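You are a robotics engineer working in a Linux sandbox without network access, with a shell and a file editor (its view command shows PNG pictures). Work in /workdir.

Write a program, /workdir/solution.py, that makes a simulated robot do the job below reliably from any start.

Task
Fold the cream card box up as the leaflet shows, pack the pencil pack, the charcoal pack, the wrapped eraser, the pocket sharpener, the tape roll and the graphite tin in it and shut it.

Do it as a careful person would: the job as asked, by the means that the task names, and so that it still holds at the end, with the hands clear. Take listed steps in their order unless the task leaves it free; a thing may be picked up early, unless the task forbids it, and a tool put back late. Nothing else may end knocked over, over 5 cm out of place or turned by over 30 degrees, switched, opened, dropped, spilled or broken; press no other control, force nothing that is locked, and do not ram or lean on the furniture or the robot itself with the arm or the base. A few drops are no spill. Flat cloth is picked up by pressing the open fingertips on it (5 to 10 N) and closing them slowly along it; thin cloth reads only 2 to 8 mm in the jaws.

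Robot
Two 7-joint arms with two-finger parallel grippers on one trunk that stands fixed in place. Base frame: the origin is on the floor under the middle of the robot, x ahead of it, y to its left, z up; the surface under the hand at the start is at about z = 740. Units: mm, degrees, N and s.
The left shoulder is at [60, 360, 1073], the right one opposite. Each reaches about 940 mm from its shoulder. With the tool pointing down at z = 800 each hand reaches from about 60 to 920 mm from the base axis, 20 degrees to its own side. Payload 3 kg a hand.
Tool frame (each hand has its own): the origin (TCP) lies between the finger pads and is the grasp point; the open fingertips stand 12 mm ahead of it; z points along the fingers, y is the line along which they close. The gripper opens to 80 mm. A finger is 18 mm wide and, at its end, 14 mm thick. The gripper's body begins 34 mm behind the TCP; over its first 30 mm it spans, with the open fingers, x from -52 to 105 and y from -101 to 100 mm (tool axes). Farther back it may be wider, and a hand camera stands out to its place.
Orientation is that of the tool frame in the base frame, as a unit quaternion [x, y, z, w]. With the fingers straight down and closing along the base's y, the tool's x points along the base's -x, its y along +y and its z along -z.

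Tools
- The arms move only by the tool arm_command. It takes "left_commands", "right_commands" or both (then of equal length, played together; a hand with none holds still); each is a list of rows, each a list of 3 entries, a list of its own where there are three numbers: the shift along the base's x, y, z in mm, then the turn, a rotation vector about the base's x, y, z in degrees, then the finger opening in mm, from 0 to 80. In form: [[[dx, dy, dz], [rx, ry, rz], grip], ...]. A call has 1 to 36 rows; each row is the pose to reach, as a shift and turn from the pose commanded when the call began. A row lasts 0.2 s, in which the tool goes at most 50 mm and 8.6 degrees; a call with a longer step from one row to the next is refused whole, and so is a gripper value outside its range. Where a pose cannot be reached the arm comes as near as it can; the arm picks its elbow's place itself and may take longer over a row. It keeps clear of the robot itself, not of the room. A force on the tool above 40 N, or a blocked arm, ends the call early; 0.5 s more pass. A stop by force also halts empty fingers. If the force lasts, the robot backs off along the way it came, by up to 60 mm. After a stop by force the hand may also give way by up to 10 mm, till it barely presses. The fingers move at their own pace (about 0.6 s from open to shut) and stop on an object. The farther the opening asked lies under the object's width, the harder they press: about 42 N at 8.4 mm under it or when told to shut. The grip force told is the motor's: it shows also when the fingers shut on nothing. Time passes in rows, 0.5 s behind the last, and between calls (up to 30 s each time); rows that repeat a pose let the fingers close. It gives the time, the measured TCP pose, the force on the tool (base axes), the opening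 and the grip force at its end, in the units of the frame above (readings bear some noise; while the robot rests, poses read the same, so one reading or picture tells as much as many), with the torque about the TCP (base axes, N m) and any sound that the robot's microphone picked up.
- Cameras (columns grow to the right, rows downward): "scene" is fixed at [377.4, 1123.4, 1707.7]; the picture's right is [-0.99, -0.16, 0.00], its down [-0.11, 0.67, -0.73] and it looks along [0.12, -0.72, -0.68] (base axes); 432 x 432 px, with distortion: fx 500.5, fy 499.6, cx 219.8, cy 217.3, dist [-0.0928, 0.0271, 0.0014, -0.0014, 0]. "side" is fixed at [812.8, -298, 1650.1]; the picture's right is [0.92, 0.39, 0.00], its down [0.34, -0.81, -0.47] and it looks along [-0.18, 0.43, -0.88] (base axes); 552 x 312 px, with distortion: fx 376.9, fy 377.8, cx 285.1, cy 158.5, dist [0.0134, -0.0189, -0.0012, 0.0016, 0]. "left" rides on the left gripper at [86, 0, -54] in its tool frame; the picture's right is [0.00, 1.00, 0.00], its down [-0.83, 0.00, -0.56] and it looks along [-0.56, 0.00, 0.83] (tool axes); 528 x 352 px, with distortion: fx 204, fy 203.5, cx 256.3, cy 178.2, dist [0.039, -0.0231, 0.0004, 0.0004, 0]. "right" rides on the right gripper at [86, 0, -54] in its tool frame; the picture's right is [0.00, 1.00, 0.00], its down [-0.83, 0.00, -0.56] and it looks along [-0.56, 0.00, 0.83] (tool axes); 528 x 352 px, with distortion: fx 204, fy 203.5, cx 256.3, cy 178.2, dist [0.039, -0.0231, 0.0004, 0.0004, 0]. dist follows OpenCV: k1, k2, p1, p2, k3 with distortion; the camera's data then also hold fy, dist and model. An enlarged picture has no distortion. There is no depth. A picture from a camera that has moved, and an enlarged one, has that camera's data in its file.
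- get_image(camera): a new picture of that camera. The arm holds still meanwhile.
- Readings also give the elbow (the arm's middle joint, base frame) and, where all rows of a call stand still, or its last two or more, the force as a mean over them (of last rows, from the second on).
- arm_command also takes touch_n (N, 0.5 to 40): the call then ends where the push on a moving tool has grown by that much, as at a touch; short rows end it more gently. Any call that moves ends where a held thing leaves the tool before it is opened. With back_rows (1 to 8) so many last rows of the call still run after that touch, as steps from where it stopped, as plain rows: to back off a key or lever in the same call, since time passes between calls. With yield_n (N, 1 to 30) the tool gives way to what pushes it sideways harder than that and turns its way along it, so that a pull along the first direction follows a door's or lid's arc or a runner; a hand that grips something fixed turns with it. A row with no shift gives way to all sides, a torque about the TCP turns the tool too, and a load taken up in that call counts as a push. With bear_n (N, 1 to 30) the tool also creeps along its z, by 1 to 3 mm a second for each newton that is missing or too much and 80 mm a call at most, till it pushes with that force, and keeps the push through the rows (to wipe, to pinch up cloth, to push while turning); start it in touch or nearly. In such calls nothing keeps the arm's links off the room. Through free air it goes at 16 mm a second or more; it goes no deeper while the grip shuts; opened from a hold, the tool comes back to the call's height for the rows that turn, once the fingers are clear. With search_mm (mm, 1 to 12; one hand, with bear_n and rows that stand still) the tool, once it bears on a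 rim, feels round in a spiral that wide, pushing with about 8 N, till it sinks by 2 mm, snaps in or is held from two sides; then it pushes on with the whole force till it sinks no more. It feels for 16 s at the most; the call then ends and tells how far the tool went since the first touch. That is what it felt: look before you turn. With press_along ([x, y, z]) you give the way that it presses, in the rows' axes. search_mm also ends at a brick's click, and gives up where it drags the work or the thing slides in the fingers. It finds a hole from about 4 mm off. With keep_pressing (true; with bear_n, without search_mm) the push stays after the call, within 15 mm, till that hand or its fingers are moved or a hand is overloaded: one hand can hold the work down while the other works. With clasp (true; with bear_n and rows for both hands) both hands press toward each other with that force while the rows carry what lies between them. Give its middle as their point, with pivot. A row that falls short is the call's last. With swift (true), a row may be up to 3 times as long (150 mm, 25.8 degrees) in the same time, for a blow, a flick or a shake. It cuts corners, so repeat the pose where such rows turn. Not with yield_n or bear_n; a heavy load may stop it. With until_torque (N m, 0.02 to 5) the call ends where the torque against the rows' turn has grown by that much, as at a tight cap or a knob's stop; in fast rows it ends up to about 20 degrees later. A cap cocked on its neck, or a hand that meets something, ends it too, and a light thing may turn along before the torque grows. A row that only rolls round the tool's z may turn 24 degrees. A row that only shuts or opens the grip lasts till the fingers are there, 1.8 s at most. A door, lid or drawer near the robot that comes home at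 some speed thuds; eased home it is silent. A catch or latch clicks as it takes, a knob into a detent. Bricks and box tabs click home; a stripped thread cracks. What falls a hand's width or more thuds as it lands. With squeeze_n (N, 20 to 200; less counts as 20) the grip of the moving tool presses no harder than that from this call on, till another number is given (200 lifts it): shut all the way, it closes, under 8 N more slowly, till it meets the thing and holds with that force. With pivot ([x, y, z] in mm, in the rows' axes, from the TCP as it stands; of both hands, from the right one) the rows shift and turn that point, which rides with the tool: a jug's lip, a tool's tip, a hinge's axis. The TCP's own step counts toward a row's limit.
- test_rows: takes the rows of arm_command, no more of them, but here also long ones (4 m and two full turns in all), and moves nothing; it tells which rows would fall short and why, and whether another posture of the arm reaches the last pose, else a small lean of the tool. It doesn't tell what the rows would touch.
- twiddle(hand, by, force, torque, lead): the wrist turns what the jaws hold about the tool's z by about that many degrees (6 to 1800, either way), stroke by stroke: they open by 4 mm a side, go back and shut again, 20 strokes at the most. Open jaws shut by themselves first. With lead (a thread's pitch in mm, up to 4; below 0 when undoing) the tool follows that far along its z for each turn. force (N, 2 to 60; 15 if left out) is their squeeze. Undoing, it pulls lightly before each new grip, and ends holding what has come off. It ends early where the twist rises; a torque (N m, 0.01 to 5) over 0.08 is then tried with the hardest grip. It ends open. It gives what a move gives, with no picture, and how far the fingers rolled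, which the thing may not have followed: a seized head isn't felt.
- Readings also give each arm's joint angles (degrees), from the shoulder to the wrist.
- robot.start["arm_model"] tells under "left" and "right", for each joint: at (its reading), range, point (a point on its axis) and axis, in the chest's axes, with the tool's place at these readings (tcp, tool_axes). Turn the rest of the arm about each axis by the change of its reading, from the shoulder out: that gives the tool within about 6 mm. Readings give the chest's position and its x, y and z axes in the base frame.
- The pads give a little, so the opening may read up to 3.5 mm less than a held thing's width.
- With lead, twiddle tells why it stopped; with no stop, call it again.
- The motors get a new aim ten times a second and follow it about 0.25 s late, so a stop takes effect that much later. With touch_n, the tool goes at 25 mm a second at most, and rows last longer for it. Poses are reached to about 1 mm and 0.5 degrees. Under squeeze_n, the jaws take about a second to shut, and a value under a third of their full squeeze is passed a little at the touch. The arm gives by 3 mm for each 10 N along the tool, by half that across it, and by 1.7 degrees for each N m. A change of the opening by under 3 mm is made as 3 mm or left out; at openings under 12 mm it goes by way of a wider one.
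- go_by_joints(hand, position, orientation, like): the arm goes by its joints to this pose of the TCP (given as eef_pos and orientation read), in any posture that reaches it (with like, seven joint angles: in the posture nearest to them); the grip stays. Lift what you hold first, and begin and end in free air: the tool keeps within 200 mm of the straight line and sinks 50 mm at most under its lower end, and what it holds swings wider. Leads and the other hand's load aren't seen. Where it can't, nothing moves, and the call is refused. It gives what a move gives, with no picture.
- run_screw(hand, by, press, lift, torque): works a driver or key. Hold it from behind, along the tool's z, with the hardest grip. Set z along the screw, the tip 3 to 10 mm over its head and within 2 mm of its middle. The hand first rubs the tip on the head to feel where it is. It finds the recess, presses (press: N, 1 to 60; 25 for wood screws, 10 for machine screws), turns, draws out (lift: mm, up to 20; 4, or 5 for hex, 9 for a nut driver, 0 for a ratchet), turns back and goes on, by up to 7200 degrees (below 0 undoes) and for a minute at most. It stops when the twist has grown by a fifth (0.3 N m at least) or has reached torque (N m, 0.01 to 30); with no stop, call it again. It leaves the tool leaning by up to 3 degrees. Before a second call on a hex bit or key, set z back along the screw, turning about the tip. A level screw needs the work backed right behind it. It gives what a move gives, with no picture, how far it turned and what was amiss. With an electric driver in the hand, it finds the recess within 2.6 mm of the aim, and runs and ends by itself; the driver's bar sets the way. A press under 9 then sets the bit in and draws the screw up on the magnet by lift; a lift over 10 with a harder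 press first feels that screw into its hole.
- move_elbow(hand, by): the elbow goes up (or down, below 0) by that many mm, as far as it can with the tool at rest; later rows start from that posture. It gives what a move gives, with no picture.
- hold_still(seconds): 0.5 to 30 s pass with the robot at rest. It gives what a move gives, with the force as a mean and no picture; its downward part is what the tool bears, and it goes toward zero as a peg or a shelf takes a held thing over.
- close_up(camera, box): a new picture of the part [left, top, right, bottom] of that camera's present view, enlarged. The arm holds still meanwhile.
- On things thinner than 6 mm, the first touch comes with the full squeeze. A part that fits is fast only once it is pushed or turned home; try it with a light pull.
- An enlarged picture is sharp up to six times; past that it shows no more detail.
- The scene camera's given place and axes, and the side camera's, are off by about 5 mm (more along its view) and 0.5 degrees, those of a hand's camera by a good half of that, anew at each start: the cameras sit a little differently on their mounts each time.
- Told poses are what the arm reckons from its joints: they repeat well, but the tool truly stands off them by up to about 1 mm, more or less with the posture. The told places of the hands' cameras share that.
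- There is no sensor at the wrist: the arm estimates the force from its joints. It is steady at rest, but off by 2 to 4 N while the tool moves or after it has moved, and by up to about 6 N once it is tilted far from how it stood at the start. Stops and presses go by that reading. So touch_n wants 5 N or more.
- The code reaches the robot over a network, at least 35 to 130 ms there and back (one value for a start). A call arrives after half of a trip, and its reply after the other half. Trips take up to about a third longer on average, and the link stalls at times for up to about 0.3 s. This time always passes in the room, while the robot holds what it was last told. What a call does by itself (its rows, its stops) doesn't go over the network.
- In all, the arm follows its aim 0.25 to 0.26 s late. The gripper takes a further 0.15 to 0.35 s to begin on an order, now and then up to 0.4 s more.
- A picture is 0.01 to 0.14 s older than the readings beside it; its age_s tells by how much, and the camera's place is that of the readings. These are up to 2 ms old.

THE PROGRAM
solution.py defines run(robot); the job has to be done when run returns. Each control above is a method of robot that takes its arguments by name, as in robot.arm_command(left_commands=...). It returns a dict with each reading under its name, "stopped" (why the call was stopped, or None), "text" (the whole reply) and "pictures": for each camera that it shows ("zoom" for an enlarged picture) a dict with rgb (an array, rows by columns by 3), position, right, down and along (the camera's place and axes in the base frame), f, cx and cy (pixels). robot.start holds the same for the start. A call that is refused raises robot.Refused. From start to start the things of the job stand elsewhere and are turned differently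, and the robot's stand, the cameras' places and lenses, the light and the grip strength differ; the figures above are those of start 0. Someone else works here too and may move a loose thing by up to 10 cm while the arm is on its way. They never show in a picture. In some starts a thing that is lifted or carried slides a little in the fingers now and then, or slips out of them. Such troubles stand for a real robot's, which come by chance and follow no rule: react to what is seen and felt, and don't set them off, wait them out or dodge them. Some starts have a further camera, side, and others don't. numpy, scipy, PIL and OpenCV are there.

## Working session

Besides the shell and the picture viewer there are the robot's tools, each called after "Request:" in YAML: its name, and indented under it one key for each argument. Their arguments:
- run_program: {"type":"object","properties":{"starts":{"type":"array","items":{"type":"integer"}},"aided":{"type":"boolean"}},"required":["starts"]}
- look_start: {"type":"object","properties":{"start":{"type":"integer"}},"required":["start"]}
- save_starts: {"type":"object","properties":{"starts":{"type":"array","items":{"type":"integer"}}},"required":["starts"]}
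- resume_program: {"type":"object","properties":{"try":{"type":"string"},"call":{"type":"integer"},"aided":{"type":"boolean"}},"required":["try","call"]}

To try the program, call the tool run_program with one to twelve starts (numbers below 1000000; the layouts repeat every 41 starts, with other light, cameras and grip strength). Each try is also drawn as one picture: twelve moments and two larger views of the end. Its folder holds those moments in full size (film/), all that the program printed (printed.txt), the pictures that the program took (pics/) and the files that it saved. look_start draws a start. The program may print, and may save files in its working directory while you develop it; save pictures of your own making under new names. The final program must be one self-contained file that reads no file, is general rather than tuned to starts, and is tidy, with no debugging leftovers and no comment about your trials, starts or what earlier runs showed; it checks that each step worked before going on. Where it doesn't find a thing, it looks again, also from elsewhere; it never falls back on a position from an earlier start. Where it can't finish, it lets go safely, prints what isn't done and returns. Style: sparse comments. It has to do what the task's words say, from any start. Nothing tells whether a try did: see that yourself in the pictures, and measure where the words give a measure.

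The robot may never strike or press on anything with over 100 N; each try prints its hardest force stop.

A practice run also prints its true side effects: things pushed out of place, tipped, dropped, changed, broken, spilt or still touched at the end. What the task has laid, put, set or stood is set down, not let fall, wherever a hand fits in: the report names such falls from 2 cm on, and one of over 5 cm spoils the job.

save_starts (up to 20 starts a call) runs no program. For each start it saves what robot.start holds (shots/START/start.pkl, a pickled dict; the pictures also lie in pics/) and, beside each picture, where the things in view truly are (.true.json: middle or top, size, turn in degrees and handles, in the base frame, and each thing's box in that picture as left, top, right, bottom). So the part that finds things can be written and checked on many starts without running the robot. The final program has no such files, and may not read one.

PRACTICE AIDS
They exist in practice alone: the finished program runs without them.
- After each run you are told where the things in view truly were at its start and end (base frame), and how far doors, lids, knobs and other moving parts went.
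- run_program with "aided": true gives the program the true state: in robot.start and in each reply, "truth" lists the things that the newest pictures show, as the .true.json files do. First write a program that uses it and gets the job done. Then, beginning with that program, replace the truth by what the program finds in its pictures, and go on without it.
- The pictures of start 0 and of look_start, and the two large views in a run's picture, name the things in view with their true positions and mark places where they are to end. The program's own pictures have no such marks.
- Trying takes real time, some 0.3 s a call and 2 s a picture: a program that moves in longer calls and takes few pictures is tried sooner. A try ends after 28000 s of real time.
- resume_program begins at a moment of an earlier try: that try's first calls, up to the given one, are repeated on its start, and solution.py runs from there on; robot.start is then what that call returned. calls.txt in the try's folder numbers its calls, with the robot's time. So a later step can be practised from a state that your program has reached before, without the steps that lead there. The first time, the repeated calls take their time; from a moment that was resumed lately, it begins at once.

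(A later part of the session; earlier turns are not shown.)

```bash
cd /workdir/prog && wc -l *.py && cat a_geo.py b_see.py
```

```text
  204 a_geo.py
  211 b_see.py
  136 c_find.py
  240 d_arm.py
  159 e_paths.py
  268 f_job.py
  356 g_steps.py
 1574 total
"""Fold the card box as its leaflet shows, pack the six goods and shut it.

Box frame: origin on the table under the middle of the base, +y toward the lid,
+x toward the box's right side. A hand pose is (fingertip point, rotation, opening).
"""
import itertools
from functools import partial

import cv2
import numpy as np
from scipy.optimize import minimize
from scipy.spatial.transform import Rotation

HANDS = ('left', 'right')
OTHER = {'left': 'right', 'right': 'left'}
SIDE = {-1: 'left', 1: 'right'}
END = {-1: 'front', 1: 'back'}
TIP = np.array([0.0, 0.0, 12.0])
TABLE = 740
CARD = 2.6
MID = CARD / 2


class Trouble(Exception):
    """A step did not go as planned."""


def vec(*values):
    return np.array(values, float)


def sin(a):
    return np.sin(np.radians(a))


def cos(a):
    return np.cos(np.radians(a))


def wrap(a, period=360):
    return (a + period / 2) % period - period / 2


def norm(v):
    return np.linalg.norm(v, axis=-1)


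def turn(rotvec):
    return cv2.Rodrigues(np.radians(np.asarray(rotvec, float)))[0]


def rotvec(matrix):
    return Rotation.from_matrix(matrix).as_rotvec(degrees=True)


def rx(a):
    return turn((a, 0, 0))


def ry(a):
    return turn((0, a, 0))


def rz(a):
    return turn((0, 0, a))


def tool(yaw, lean=0):
    """Fingers down, camera toward yaw; lean moves the wrist to the camera's side."""
    return rz(yaw) @ ry(lean) @ rx(180)


def shifted(pose, x=0, y=0, z=0):
    return (pose[0] + vec(x, y, z), *pose[1:])


def opened(pose, opening):
    return (pose[0], pose[1], opening)


def flipped(path):
    return [(p, r @ rz(180), g) for p, r, g in path]


def either_way(path):
    return [path, flipped(path)]


def as_chosen(make_pose, plain, chosen):
    """make_pose with the hand turned half round, if the chosen pose is that against the plain one."""
    if np.allclose(plain[1], chosen[1], atol=.5):
        return make_pose
    return lambda *args: flipped([make_pose(*args)])[0]


def corners(xs, ys, zs):
    return np.array(list(itertools.product(xs, ys, zs)), float)


# ---------------------------------------------------------------- the box

class Panel:
    def __init__(self, parent, pivot, axis, outline):
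        self.parent, self.pivot, self.axis = parent, vec(*pivot, MID), vec(*axis, 0)
        self.outline = np.array(outline, float)
        run = np.roll(self.outline, -1, 0) - self.outline
        self.normals = np.c_[run[:, 1], -run[:, 0]] / norm(run)[:, None]
        self.normals *= np.sign(self.normals[0] @ (self.outline[0] - self.outline.mean(0)))
        self.offsets = (self.normals * self.outline).sum(1)
        self.rim = np.array([(*(p + d * u), *n) for p, d, n in zip(self.outline, run, self.normals)
                             for k in [max(1, round(norm(d) / 5))] for u in (np.arange(k) + .5) / k])

    def holds(self, xy):
        return (xy @ self.normals.T - self.offsets).max(-1) < 0


def make_panels():
    def whole(half):
        return half + [(-x, y) for x, y in half[::-1]]

    panels = {
        'base': Panel(None, (0, 0), (1, 0), whole([(101.5, -76.5), (101.5, 76.5)])),
        'front wall': Panel('base', (0, -76.5), (-1, 0), whole([(102.5, -76.5), (102.5, -123.6)])),
        'wall top': Panel('front wall', (0, -123.6), (-1, 0), whole([(98.5, -123.6), (98.5, -130.3)])),
        'inner wall': Panel('wall top', (0, -130.3), (-1, 0), whole([(98.5, -130.3), (96, -175.2)])),
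        'back wall': Panel('base', (0, 76.5), (1, 0), whole([(102, 76.5), (102, 123.6)])),
        'lid': Panel('back wall', (0, 123.6), (1, 0), whole([(97.5, 123.6), (97.5, 266.8)])),
        'flap': Panel('lid', (0, 266.8), (1, 0), whole([(92, 266.8), (81, 305.5)])),
    }
    for m, name in SIDE.items():
        for part, parent, (x, y), axis, outline in (
                ('side', 'base', (101.5, 0), (0, -m),
                 [(101.5, -73.2), (148.5, -73.2), (148.5, 73.2), (101.5, 73.2)]),
                ('front ear', f'{name} side', (125, -73.2), (-1, 0),
                 [(104.5, -73.2), (146.8, -73.2), (146.8, -112), (137, -132.8), (104.5, -132.8)]),
                ('back ear', f'{name} side', (125, 73.2), (1, 0),
                 [(104.5, 73.2), (146.8, 73.2), (146.8, 107), (137, 128), (104.5, 128)]),
                ('tab', 'inner wall', (56, -175.2), (-1, 0),
                 [(39.5, -175.2), (72.5, -175.2), (72.5, -178), (39.5, -178)]),
                ('wing', 'lid', (96.8, 195), (0, -m),
                 [(96.8, 130), (104, 131.5), (113, 136), (122, 146), (136.2, 172), (136.2, 245), (96.8, 260)])):
            panels[f'{name} {part}'] = Panel(parent, (m * x, y), axis, [(m * u, v) for u, v in outline])
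    return panels


PANELS = make_panels()
NAMES = list(PANELS)
RIM = np.vstack([p.rim for p in PANELS.values()])
RIM_PANEL = np.concatenate([[i] * len(p.rim) for i, p in enumerate(PANELS.values())])


def hinged(folds):
    """Rotation and shift of each panel in the box frame, for fold angles by name."""
    frames = {'base': (np.eye(3), np.zeros(3))}
    for name in NAMES[1:]:
        panel = PANELS[name]
        r, t = frames[panel.parent]
        if folds.get(name):
            fold = turn(panel.axis * folds[name])
            r, t = r @ fold, r @ (panel.pivot - fold @ panel.pivot) + t
        frames[name] = r, t
    return frames


def on_panel(folds, name, point, rotation, opening):
    """A hand pose given in a panel's flat coordinates, carried along by the folds."""
    r, t = hinged(folds)[name]
    return r @ point + t, r @ rotation, opening


class Box:
    def __init__(self, place, folds=()):
        self.place, self.folds = vec(*place), dict(folds)
        self.origin, self.axes = vec(*place[:2], TABLE), rz(place[2])

    def at(self, place):
        return Box(place, self.folds)

    def folded(self, folds):
        return Box(self.place, {**self.folds, **folds})

    def world(self, points):
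        return np.asarray(points, float) @ self.axes.T + self.origin

    def local(self, points):
        return (np.asarray(points, float) - self.origin) @ self.axes

    def tcp(self, pose):
        r = self.axes @ pose[1]
        return self.world(pose[0]) - r @ TIP, r

    def frames(self):
        frames = hinged(self.folds).values()
        return self.axes @ np.array([r for r, _ in frames]), self.world([t for _, t in frames])

    def rim(self):
        """Points along the edges of all panels, in the base frame."""
        r, t = self.frames()
        return np.einsum('nij,nj->ni', r[RIM_PANEL, :, :2], RIM[:, :2]) + t[RIM_PANEL]

    def top(self):
        return max(self.rim()[:, 2].max(), TABLE + 60)


# ---------------------------------------------------------------- seeing

def finger_points(side, opening):
    inner = side * opening / 2
    return np.vstack([corners((-9, 9), (inner, inner + side * 14.3), (0, -19)),
                      corners((-10.5, 10.5), (inner + side, inner + side * 25.5), (-35, -46))])


class View:
    """One picture; trim corrects the camera's told place and axes."""

    def __init__(self, picture, hand=None, trim=np.zeros(6)):
        self.hand = hand
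        self.rgb = cv2.GaussianBlur(np.asarray(picture['rgb'], np.float32), (0, 0), .7) + 5
        self.warmth = np.log(self.rgb[..., 0] / self.rgb[..., 2])
        self.tint = np.log(self.rgb[..., :2] / self.rgb[..., 1:])
        self.told = vec(*picture['position']), np.array([picture[k] for k in ('right', 'down', 'along')])
        self.focal = vec(picture['f'], picture.get('fy', picture['f']))
        self.centre = vec(picture['cx'], picture['cy'])
        self.dist = list(picture.get('dist', [0] * 5))
        self.set_trim(trim)
        self.free = np.zeros(self.warmth.shape, np.uint8)
        self.free[5:-26, 5:-5] = 1

    def hide(self, points):
        """Leave out what lies behind the hull of these points."""
        points = points[(points - self.origin) @ self.axes[2] > 5]
        if len(points):
            hull = cv2.convexHull(np.round(self.project(points)).astype(np.int32))
            cv2.fillConvexPoly(self.free, hull, 0)
            cv2.polylines(self.free, [hull], True, 0, 9)

    def set_trim(self, trim):
        self.origin = self.told[0] + trim[:3] @ self.told[1]
        self.axes = turn(trim[3:]) @ self.told[1]

    def project(self, points):
        q = (points - self.origin) @ self.axes.T
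        depth = np.maximum(q[..., 2], 1)
        x, y = q[..., 0] / depth, q[..., 1] / depth
        k1, k2, p1, p2, k3 = self.dist
        r = np.minimum(x * x + y * y, 2.6)
        lens = np.stack([x * k + 2 * p1 * x * y + p2 * (r + 2 * x * x),
                         y * k + 2 * p2 * x * y + p1 * (r + 2 * y * y)], -1)
        return np.clip(lens * self.focal + self.centre, -3000, 3000)

    def on_level(self, uv, z):
        ray = np.append((uv - self.centre) / self.focal, 1) @ self.axes
        return self.origin + ray * (z - self.origin[2]) / ray[2]

    def sees(self, uv):
        return sample(self.free, uv, cv2.INTER_NEAREST) > 0


def sample(image, uv, method=cv2.INTER_LINEAR):
    grid = uv.astype(np.float32).reshape(-1, uv.shape[-2] if uv.ndim > 2 else 1, 2)
    return cv2.remap(image, grid, None, method).reshape(uv.shape[:-1] + image.shape[2:])


class Edges:
    """Rim points where a pale face of the box borders on the warmer table or on a cut edge."""

    def __init__(self, box, view, anywhere=False):
        r, t = box.frames()
        eye = np.einsum('kji,kj->ki', r, view.origin - t)
        self.panel = RIM_PANEL
        self.flat = np.c_[RIM[:, :2], np.where(eye[RIM_PANEL, 2] > MID, CARD, 0)]
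        points = self.points(box)
        outward = np.einsum('nij,nj->ni', r[RIM_PANEL, :, :2], RIM[:, 2:])
        uv = view.project(points)
        run = view.project(points + np.cross(r[RIM_PANEL, :, 2], outward)) - uv
        normal = run[:, ::-1] * (1, -1) / (norm(run)[:, None] + 1e-9)
        normal *= np.sign(((view.project(points + outward) - uv) * normal).sum(1))[:, None]
        ray = points - view.origin
        pixel = norm(ray) / view.focal[0]
        step = normal @ view.axes[:2] * pixel[:, None]

        def gap_to_card(rays):
            gaps = np.full(len(rays), np.inf)
            for k, panel in enumerate(PANELS.values()):
                d = rays @ r[k]
                s = (MID - eye[k, 2]) / np.where(d[:, 2] == 0, 1e-9, d[:, 2])
                hit = panel.holds(eye[k, :2] + s[:, None] * d[:, :2]) & (s > 0) & (RIM_PANEL != k)
                gaps[hit] = np.minimum(gaps, (s - 1) * norm(rays))[hit]
            return gaps

        behind = gap_to_card(ray + 3 * step)
        cut_shows = -(outward * ray).sum(1) / norm(ray) * CARD > .7 * pixel
        keep = (gap_to_card(ray - step) > -3) & (norm(run) * pixel > .35)
        keep &= np.isinf(behind) | (cut_shows & (behind > 12) & (gap_to_card(ray + .5 * step) > 12))
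        if not anywhere:
            keep &= view.sees(uv)
        self.view, self.panel, self.flat = view, RIM_PANEL[keep], self.flat[keep]
        self.uv, self.normal, self.outward = uv[keep], normal[keep], outward[keep]

    def points(self, box):
        r, t = box.frames()
        return np.einsum('nij,nj->ni', r[self.panel], self.flat) + t[self.panel]

    def search(self, reach):
        """Offset in pixels and strength of the best rise in warmth near each point."""
        if not len(self.uv):
            return np.zeros(0), np.zeros(0)
        s = np.arange(-reach - 1.5, reach + 1.6, .5)
        line = self.uv[:, None] + s[:, None] * self.normal[:, None]
        aside = self.normal[:, None, ::-1] * (1.5, -1.5)
        profile = sum(sample(self.view.warmth, line + k * aside) for k in (-1, 0, 1)) / 3
        seen = self.view.sees(line)
        rise, s = (profile[:, 4:] - profile[:, :-4]) * (seen[:, 4:] & seen[:, :-4]), s[2:-2]
        best = 1 + np.argmax((np.tanh(rise / .25) * (1 - .4 * (s / reach) ** 2))[:, 1:-1], 1)
        a, b, c = (rise[np.arange(len(best)), best + k] for k in (-1, 0, 1))
        peak = (b >= a) & (b >= c)
        return s[best] + .25 * (c - a) / np.maximum(2 * b - a - c, 1e-6) * peak, b * peak


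def support(box, views, names=NAMES):
    """How many edge points of these panels the pictures bear out, and how many are in view."""
    found = total = 0
    for view in views:
        edges = Edges(box, view)
        offset, strength = edges.search(2)
        mine = np.isin(edges.panel, [NAMES.index(n) for n in names])
        found += (np.clip(strength / .04 - .5, 0, 1) * np.clip(2 - abs(offset), 0, 1))[mine].sum()
        total += mine.sum()
    return found, total


def refine(box, views, loose=None, trims=None, reaches=(7, 4, 2.5, 2, 2)):
    """Fit the box's place, the loose folds {name: spread} and the camera trims to the edges."""
    loose, trims = loose or {}, trims or {}
    start = np.r_[box.place, [box.folds.get(n, 0) for n in loose], np.zeros(6 * len(trims))]
    spread = np.r_[20, 20, 5, list(loose.values()), [2, 2, 3, .25, .25, .25] * len(trims)]
    first = 3 + len(loose)

    def state(x):
        for i, hand in enumerate(trims):
            trims[hand] = x[first + 6 * i:first + 6 * i + 6]
        for view in views:
            if view.hand in trims:
                view.set_trim(trims[view.hand])
        return box.at(x[:3]).folded(dict(zip(loose, x[3:first])))

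    def across(sets, x):
        now = state(x)
        return np.concatenate([((e.view.project(e.points(now)) - e.uv) * e.normal).sum(1) for e in sets])

    x = np.r_[start[:first], *trims.values()]
    for reach in reaches:
        now = state(x)
        sets = [Edges(now, view) for view in views]
        offset, strength = np.hstack([e.search(reach) for e in sets])
        slope = np.stack([across(sets, x + .05 * d) / .05 for d in np.eye(len(x))], 1)
        change = np.zeros(len(x))
        for scale in (reach, reach / 2, reach / 4):
            weight = np.clip(strength / .08 - .3, 0, 1) / (1 + ((offset - slope @ change) / scale) ** 2) ** 2
            change = np.linalg.solve(slope.T * weight @ slope + np.diag(spread ** -2.),
                                     slope.T * weight @ offset + (start - x) / spread ** 2)
        x = x + change
    return state(x)


def merit(box, views):
    found, total = support(box, views)
    return found - .35 * total


def borne_out(box, views, share=.33):
    found, total = support(box, views)
    return found > max(25, share * total)


def fit(box, views, names=()):
    """Refine the box; the named folds may be far from what is supposed."""
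    def spreads():
        return {name: 8 if name in names else 1.5 for name in NAMES if name in names or box.folds.get(name)}

    box = refine(box, views, spreads())
    for name in names:
        angle = box.folds.get(name, 0)
        tries = [angle] + [a for a in range(-60 if 'ear' in name else 0, 121, 4) if abs(a - angle) > 5]
        rated = [merit(box.folded({name: a}), views) - 4 * (a != angle) for a in tries]
        box = box.folded({name: tries[np.argmax(rated)]})
    return refine(box, views, spreads(), reaches=(4, 2.5, 2)) if names else box


def search_box(box, views, reach, turns, loose=None):
    """Look for the box within reach of its supposed place and at these further turns."""
    steps = np.arange(-reach, reach + 1, 12.)
    shifts = corners(steps, steps, [0])
    score = np.zeros((len(turns), len(shifts)))
    for view in views:
        edges = Edges(box, view, anywhere=True)
        every = len(edges.uv) // 70 + 1
        points, outward = edges.points(box)[::every] - box.origin, edges.outward[::every]
        warmth = cv2.GaussianBlur(view.warmth, (0, 0), 1.5)
        warmth[view.free == 0] = -9
        warmth[warmth == 0] = 1e-6
        for i, a in enumerate(turns):
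            pale, warm = (sample(warmth, view.project((points + k * outward) @ rz(a).T + box.origin + shifts[:, None]),
                                 cv2.INTER_NEAREST) for k in (-9, 9))
            seen = (np.minimum(pale, warm) > -5) & (pale * warm != 0)
            score[i] += (np.clip(warm - pale, -.2, .2) * seen).sum(1)
    found = []
    for _ in range(4):
        i, j = np.unravel_index(score.argmax(), score.shape)
        found.append(refine(box.at(box.place + vec(*shifts[j, :2], turns[i])), views, loose, reaches=(10, 7, 4, 2.5, 2, 2)))
        score[np.ix_(abs(wrap(turns - turns[i])) < 10, norm(shifts - shifts[j]) < 30)] = -np.inf
    return max(found, key=lambda b: merit(b, views))
```

```bash
cd /workdir/prog && cat c_find.py d_arm.py
```

```text
# ---------------------------------------------------------------- the goods and the table

class Good:
    """A thing to pack. colour rates red/green, green/blue and brightness (logs, against the wood's): over 1 fits."""

    def __init__(self, name, size, spot, grip, colour):
        self.name, self.size, self.spot, self.grip, self.colour = name, vec(*size), vec(*spot), grip, colour
        self.round, self.width = size[0] == size[1], size[0] if grip else size[1]
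        if self.round:
            outline = [(cos(a), sin(a)) for a in range(0, 360, 20)]
        else:
            outline = [(1, 1), (-1, 1), (-1, -1), (1, -1)]
        self.shape = np.array([(x / 2, y / 2, z) for x, y in outline for z in (0, 1)]) * self.size

    def points(self, place):
        """Its corners at a place (x, y, z of its underside, turn)."""
        return self.shape @ rz(place[3]).T + place[:3]

    def apart(self, place, points):
        """How far points lie outside its outline, seen from above."""
        local = ((points[..., :3] - place[:3]) @ rz(place[3]))[..., :2]
        return norm(local) - self.size[0] / 2 if self.round else (abs(local) - self.size[:2] / 2).max(-1)


GOODS = [
    Good('pencil pack', (135, 28, 17), (0, 41, 0), 0,
         lambda r, g, v: -g / .45 * (r < -.05) * (v < -.2)),
    Good('charcoal pack', (100, 26, 17), (0, 41, 17), 0,
         lambda r, g, v: -v / .38 * (abs(g + .32) < .19) * (abs(r + .15) < .2)),
    Good('wrapped eraser', (46, 24, 16), (-38, -39.5, 0), 90,
         lambda r, g, v: (g + r / 2) / .3 * (abs(r - .37) < .27) * (v > -.8)),
    Good('pocket sharpener', (40, 28, 20), (38, -37.5, 0), 90,
         lambda r, g, v: (r - g / 2) / .4),
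    Good('tape roll', (44, 44, 18), (-38, 0, 0), 90,
         lambda r, g, v: (g - 2 * r) / .2 * (r > -.3) * (g > .05)),
    Good('graphite tin', (40, 40, 19), (38, 2, 0), 90,
         lambda r, g, v: -r / .32 * (g > -.2)),
]


def wood_tint(view):
    low, high = np.percentile(view.warmth[view.free > 0], (60, 85))
    return np.median(view.tint[(view.warmth > low) & (view.warmth < high)], 0)


def outline_match(view, good, place, hull):
    model = cv2.convexHull(view.project(good.points(place)).astype(np.float32))
    shared = cv2.intersectConvexConvex(model, hull)[0]
    return shared / (cv2.contourArea(model) + cv2.contourArea(hull) - shared)


def blobs(good, view, wood):
    """Convex outlines of the patches that have the thing's colour."""
    value = np.log(view.rgb.sum(-1))
    colours = np.dstack([view.tint - wood, value - np.median(value)])
    strength = good.colour(*np.moveaxis(colours, -1, 0)) * view.free
    for level in (1, 1.35, 1.8, 2.5, 3.5):
        mask = cv2.morphologyEx((strength > level).astype(np.uint8), cv2.MORPH_CLOSE, np.ones((3, 3), np.uint8))
        for blob in cv2.findContours(mask, cv2.RETR_EXTERNAL, cv2.CHAIN_APPROX_SIMPLE)[0]:
            if cv2.contourArea(blob) > 50:
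                inside = cv2.fillConvexPoly(mask * 0, cv2.convexHull(blob), 1) > 0
                if good.colour(*np.median(colours[inside], 0)) > 1:
                    yield cv2.convexHull(np.float32(blob + corners((-.5, .5), (-.5, .5), [0])[:, :2]).reshape(-1, 2))


def find_good(good, view, wood, floor):
    """The places at which this picture shows the thing, as (match, place), best first."""
    found = []
    for hull in blobs(good, view, wood):
        middle = view.on_level(vec(*cv2.minAreaRect(hull)[0]), TABLE + 12)
        pixel = (middle - view.origin) @ view.axes[2] / view.focal[0]
        if not (0 < pixel < 3.5 and .3 < cv2.contourArea(hull) * pixel ** 2 / good.size[:2].prod() < 5):
            continue
        z = floor(middle)

        def miss(x):
            return -outline_match(view, good, vec(x[0], x[1], z, x[2]), hull)

        x = min((vec(*middle[:2], a) for a in range(0, 180, 15)), key=miss)
        best = minimize(miss, x, method='Nelder-Mead',
                        options={'initial_simplex': x + 4 * np.eye(4, 3), 'xatol': .2, 'fatol': .002})
        place = vec(*best.x[:2], z, best.x[2])
        whole = view.sees(view.project(good.points(place))).all()
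        found.append((-best.fun - .25 * (not whole), place))
    return sorted(found, key=lambda f: -f[0])


class Surround:
    """Where the tray, the table's near edge and tall things such as the leaflet and the wall are."""
    CELL, BORDER = 5., vec(46, 29)
    XS, YS = np.arange(150, 1200, CELL), np.arange(-800, 900, CELL)

    def __init__(self, views, scene, woods, box, places):
        self.tray = Box((0, 0, places[0][3]))
        goods = self.tray.local(np.vstack([good.points(place) for good, place in zip(GOODS, places)]))
        low, high = goods.min(0), goods.max(0)
        self.tray = self.tray.at((*self.tray.world((low + high) / 2)[:2], places[0][3]))
        self.half = (high - low)[:2] / 2 + self.BORDER

        grid = corners(self.XS, self.YS, [TABLE]).reshape(len(self.XS), -1, 3)
        own = np.zeros(grid.shape[:2], np.uint8)
        cv2.fillConvexPoly(own, cv2.convexHull(self.cells(box.rim()).astype(np.int32)), 1)
        bare = (cv2.dilate(own, np.ones((5, 5), np.uint8)) == 0) & (self.off_tray(grid) > 10)

        uv = scene.project(grid)
        yellow, seen = sample(scene.tint[..., 1], uv), scene.sees(uv) & bare & (abs(self.YS - 100) < 500)
        rise = (np.clip(yellow[3:] - yellow[:-3], -.06, .06) * (seen[3:] & seen[:-3])).sum(1)
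        self.edge = self.XS[np.argmax(rise * (self.XS[:-3] < box.place[0] - 100))] + 12

        warmth = np.full(own.shape, -np.inf)
        for view in views:
            uv = view.project(grid)
            warmth = np.maximum(warmth, np.where(view.sees(uv) & bare,
                                                 sample(view.warmth, uv) - woods[view.hand].sum(), -np.inf))
        tall = np.isfinite(warmth) & (warmth < -.36) & (grid[..., 0] > self.edge + 40)
        tall = cv2.morphologyEx(tall.astype(np.uint8), cv2.MORPH_OPEN, np.ones((5, 5), np.uint8))
        self.room = np.minimum(cv2.distanceTransform(1 - tall, cv2.DIST_L2, 5), 100) * self.CELL

    def cells(self, points):
        return (points[..., 1::-1] - (self.YS[0], self.XS[0])) / self.CELL

    def off_tray(self, points, inset=0):
        beyond = abs(self.tray.local(points)[..., :2]) - self.half + inset
        return norm(np.maximum(beyond, 0)) + np.minimum(beyond.max(-1), 0)

    def off_tall(self, points):
        """The leaflet leans away from the robot, so high points have more room."""
        below = points - np.outer(points[:, 2] - TABLE, (.3, 0, 0))
        return sample(self.room, np.clip(self.cells(below), 0, (len(self.YS) - 1, len(self.XS) - 1))) - self.CELL

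    def clearance(self, points):
        height = points[:, 2] - TABLE
        return min(self.off_tall(points).min(), np.maximum(self.off_tray(points), height - 12).min(),
                   np.maximum(self.off_tray(points, self.BORDER), height - 26).min())


# ---------------------------------------------------------------- the arms

BALL = np.vstack([corners(*[(-.62, .62)] * 3), 1.07 * np.eye(3), -1.07 * np.eye(3)])


class Arm:
    """Kinematics of one arm, to choose postures in which a path can be run."""

    def __init__(self, start, hand):
        model, chest = start['arm_model'][hand], np.array(start['chest axes'])
        self.outward = 1 if hand == 'left' else -1
        self.points = np.array(model['point'] + [model['tcp']]) @ chest + start['chest position']
        self.axes = np.array(model['axis']) @ chest
        self.axes /= norm(self.axes)[:, None]
        self.cross = np.array([np.cross(np.eye(3), a) for a in self.axes])
        self.tool = (np.array(model['tool_axes']) @ chest).T
        self.zero = vec(*model['at'])
        self.low, self.high = np.array(model['range'], float).T
        self.low[[3, 5]] = 30, 0

    def forward(self, q):
        t = np.radians(q - self.zero)[:, None, None]
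        steps = np.eye(3) + np.sin(t) * self.cross + (1 - np.cos(t)) * (self.cross @ self.cross)
        r, points, axes = np.eye(3), [self.points[0]], []
        for i in range(7):
            axes.append(r @ self.axes[i])
            r = r @ steps[i]
            points.append(points[-1] + r @ (self.points[i + 1] - self.points[i]))
        return np.array(points), np.array(axes), r @ self.tool

    def follow(self, q, position, rotation, free=1):
        """The joints after going to a pose with the least motion, as rows do; None if out of reach."""
        for _ in range(50):
            points, axes, r = self.forward(q)
            error = np.r_[position - points[7], 300 * cv2.Rodrigues(rotation @ r.T)[0].ravel()]
            if norm(error) < 3:
                return q
            jacobian = np.c_[np.cross(axes, points[7] - points[:7]), 300 * axes].T * free
            q = q + np.degrees(jacobian.T @ np.linalg.solve(jacobian @ jacobian.T + 100 * np.eye(6),
                                                            error * min(1, 80 / norm(error))))
        return None

    def posture(self, position, rotation, swivel):
        x, y = (position - self.points[0])[:2]
        q = vec(-np.degrees(np.arctan2(self.outward * y, x)) - .7 * swivel, 30, swivel, 110, 0, 45, 0)
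        _, axes, r = self.forward(q)
        twist = r.T @ rotation
        q[6] = np.degrees(np.arctan2(twist[1, 0] - twist[0, 1], twist[0, 0] + twist[1, 1])) * np.sign(axes[6] @ r[:, 2])
        q = self.follow(q, position, rotation, vec(1, 1, 0, 1, 1, 1, 1))
        if q is not None:
            middle = (self.low[6] + self.high[6]) / 2
            q[6] = middle + wrap(q[6] - middle)
        return q

    def room(self, q):
        return np.minimum(q - self.low, self.high - q).min()

    def balls(self, q, gripper=False):
        """Spheres (x, y, z, radius) round the forearm and the wrist."""
        points, axes, r = self.forward(q)
        wrist, flange, z, side = points[5], points[6], r[:, 2], -self.outward * axes[5]
        ahead = axes[4] * np.sign(axes[4] @ (points[4] - points[3]))
        rods = [(wrist - 10 * side, wrist + 80 * side, 50), (wrist + 85 * side, wrist + 60 * side - 190 * ahead, 38),
                (wrist - 200 * ahead, wrist - 390 * ahead, 62), (flange - 150 * z, flange - 20 * z, 72),
                (wrist, flange - 107 * z, 48)]
        if gripper:
            tcp, x, y = points[7], r[:, 0], r[:, 1]
            rods += [(tcp - d * z - 82 * y, tcp - d * z + 82 * y, 24) for d in (58, 90)]
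            rods += [(tcp - 60 * z + 90 * x, tcp - 65 * z - 35 * x, 24), (tcp - 5 * z - 40 * y, tcp - 5 * z + 40 * y, 18)]
        u = np.linspace(0, 1, 6)[:, None]
        return np.vstack([np.c_[a + (b - a) * u, np.full(6, radius)] for a, b, radius in rods])


def gap(a, b):
    return (norm(a[:, None, :3] - b[None, :, :3]) - a[:, None, 3] - b[None, :, 3]).min()


def hand_points(box, pose):
    """Outermost points of the fingers, the gripper's body and its camera, in the base frame."""
    points = np.vstack([finger_points(-1, pose[2]), finger_points(1, pose[2]),
                        corners((-21, 21), (-102, 0, 102), (-52, -122)), corners((-52,), (-17, 17), (-57,)),
                        corners((87,), (-17, 17), (-46,)), corners((107,), (-17, 17), (-69,))])
    return box.world(points @ pose[1].T + pose[0])


def above(box, pose):
    """The pose raised till the whole hand is well over the box."""
    return shifted(pose, z=max(0, box.top() + 70 - hand_points(box, pose)[:, 2].min()))


class Way:
    """One hand's path with a posture for it; room is the least margin of joints (degrees) and links."""

    def __init__(self, arm, box, path, swivel):
        self.path, self.room, self.balls = path, -99, []
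        self.start = done = above(box, path[0])
        self.joints = q = arm.posture(*box.tcp(self.start), swivel)
        room = 99
        for i, pose in enumerate([self.start] + path):
            if i in (0, len(path)) or norm(pose[0] - done[0]) / 20 + norm(pose[1] - done[1]).max() * 4 > 1:
                q = None if q is None else arm.follow(q, *box.tcp(pose))
                if q is None:
                    return
                room, balls, done = min(room, arm.room(q)), arm.balls(q), pose
            self.balls.append(balls)
        balls = np.vstack(self.balls)
        swing = (arm.outward * balls[:, 1] + balls[:, 3]).max() - abs(arm.points[0, 1])
        height = (balls[:, 2] - balls[:, 3]).min() - TABLE
        self.room = min(room, height / 2, (170 - swing) / 3 if arm.outward < 0 else 99)
        self.merit = min(self.room, 14) - .03 * abs(swivel - 15)


def plan(arms, box, surround, choices, fixed=None):
    """Choose one of each hand's paths and a posture for it. Returns (margin, {hand: Way})."""
    ways = {hand: [] for hand in choices}
    for hand, paths in choices.items():
        for index, path in enumerate(paths):
            clear = surround.clearance(np.vstack([hand_points(box, pose) for pose in path]))
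            for swivel in (0, 15, 30, 45, 60) if clear > 0 else ():
                way = Way(arms[hand], box, path, swivel)
                if way.room > 0:
                    way.room = min(way.room, clear)
                    way.merit += min(clear, 16) - 4 * index / len(paths)
                    ways[hand].append(way)
    best = -np.inf, -99, {}
    for pair in itertools.product(*ways.values()):
        margin, merit = min(w.room for w in pair), sum(w.merit for w in pair)
        a, b = pair[0].balls, [fixed] if fixed is not None else pair[-1].balls
        if a is not b:
            moments = {(id(p), id(q)): (p, q) for i in range(max(len(a), len(b)))
                       for p, q in [(a[min(i, len(a) - 1)], b[min(i, len(b) - 1)])]}
            apart = min(gap(p, q) for p, q in moments.values())
            margin, merit = min(margin, (apart - 4) / 2), merit + min(apart, 32) / 3
        merit += 3 * min(margin, 6)
        if merit > best[0]:
            best = merit, margin, dict(zip(ways, pair))
    return best[1:]


class Rig:
    """The robot, commanded by hand poses in the frame of the box."""

    def __init__(self, robot):
        self.robot, self.last = robot, robot.start
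        self.arms = {hand: Arm(robot.start, hand) for hand in HANDS}
        self.trims = {hand: np.zeros(6) for hand in HANDS}
        self.box = Box((0, 0, 0))
        self.aim = {hand: (*self.tcp(hand), 80) for hand in HANDS}

    def tcp(self, hand):
        return vec(*self.last[hand + '_eef_pos']), Rotation.from_quat(self.last[hand + '_orientation']).as_matrix()

    def joints(self, hand):
        return vec(*self.last[hand + '_joint angles'])

    def width(self, hand):
        return self.last[hand + '_grip_width']

    def force(self, hand):
        return vec(*(self.last.get(hand + '_mean force') or self.last[hand + '_wrist_force'])) @ self.box.axes

    def tip(self, hand):
        """Where the fingertips are."""
        position, r = self.tcp(hand)
        return self.box.local(position + r @ TIP)

    def pose(self, hand):
        """The pose that the hand has been told."""
        position, r, opening = self.aim[hand]
        return self.box.local(position + r @ TIP), self.box.axes.T @ r, opening

    def resync(self, hands=HANDS):
        for hand in hands:
            self.aim[hand] = (*self.tcp(hand), self.aim[hand][2])

    def rows(self, paths, speed, spin):
        now, rows = {hand: self.pose(hand) for hand in paths}, {hand: [] for hand in paths}
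        for i in range(max(map(len, paths.values()))):
            goal = {hand: path[min(i, len(path) - 1)] for hand, path in paths.items()}
            legs = {hand: (goal[hand][0] - p, rotvec(goal[hand][1] @ r.T)) for hand, (p, r, _) in now.items()}
            count = max(1, *(int(np.ceil(max(norm(d) / speed, norm(t) / spin) - 1e-6)) for d, t in legs.values()))
            for hand, (d, t) in legs.items():
                p, r, _ = now[hand]
                rows[hand] += [(*self.box.tcp((p + d * u, turn(t * u) @ r)), goal[hand][2])
                               for u in np.arange(1, count + 1) / count]
            now = goal
        return rows

    def move(self, paths, speed=35, spin=8, wait=0, may_stop=False, **options):
        """Run {hand: pose or list of poses} at speed mm and spin degrees a row; False if stopped."""
        rows = self.rows({h: p if isinstance(p, list) else [p] for h, p in paths.items()}, speed, spin)
        rows = {hand: path + path[-1:] * wait for hand, path in rows.items()}
        for i in range(0, len(next(iter(rows.values()))), 36):
            commands = {}
            for hand, path in rows.items():
                p0, r0, _ = self.aim[hand]
                commands[hand + '_commands'] = [[(p - p0).tolist(), rotvec(r @ r0.T).tolist(), float(g)]
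                                                for p, r, g in path[i:i + 36]]
            self.last = self.robot.arm_command(**commands, **options)
            self.aim.update({hand: path[i:i + 36][-1] for hand, path in rows.items()})
            if self.last['stopped']:
                self.resync()
                if may_stop or 'touch_n' in options:
                    return False
                raise Trouble(f"a move was stopped ({self.last['stopped']})")
            if 'out of reach' in self.last['text']:
                self.resync(rows)
                raise Trouble('a pose was out of reach')
        return True

    def grip(self, openings, wait=3, **options):
        """Work the fingers; card that springs about in them may end a call early."""
        for _ in range(3):
            if self.move({hand: opened(self.pose(hand), g) for hand, g in openings.items()},
                         wait=wait, may_stop=True, **options):
                return
        raise Trouble('the fingers were stopped')

    def swing(self, hand, pose, like):
        """Go through free air by the joints."""
        position, r = self.box.tcp(pose)
        try:
            self.last = self.robot.go_by_joints(hand=hand, position=position.tolist(), like=like.tolist(),
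                                                orientation=Rotation.from_matrix(r).as_quat().tolist())
        except self.robot.Refused as refusal:
            raise Trouble(f'a move was refused ({refusal})')
        self.resync(HANDS if self.last['stopped'] else [hand])
        if self.last['stopped']:
            raise Trouble(f"a move was stopped ({self.last['stopped']})")

    def view(self, hand):
        view = View(self.robot.get_image(camera=hand)['pictures'][hand], hand, self.trims[hand])
        for gripper, side in itertools.product(HANDS, SIDE):
            position, r = self.tcp(gripper)
            view.hide((finger_points(side, self.width(gripper)) + TIP) @ r.T + position)
        for ball in self.arms[OTHER[hand]].balls(self.joints(OTHER[hand]), gripper=True):
            view.hide(ball[:3] + ball[3] * BALL)
        return view
```

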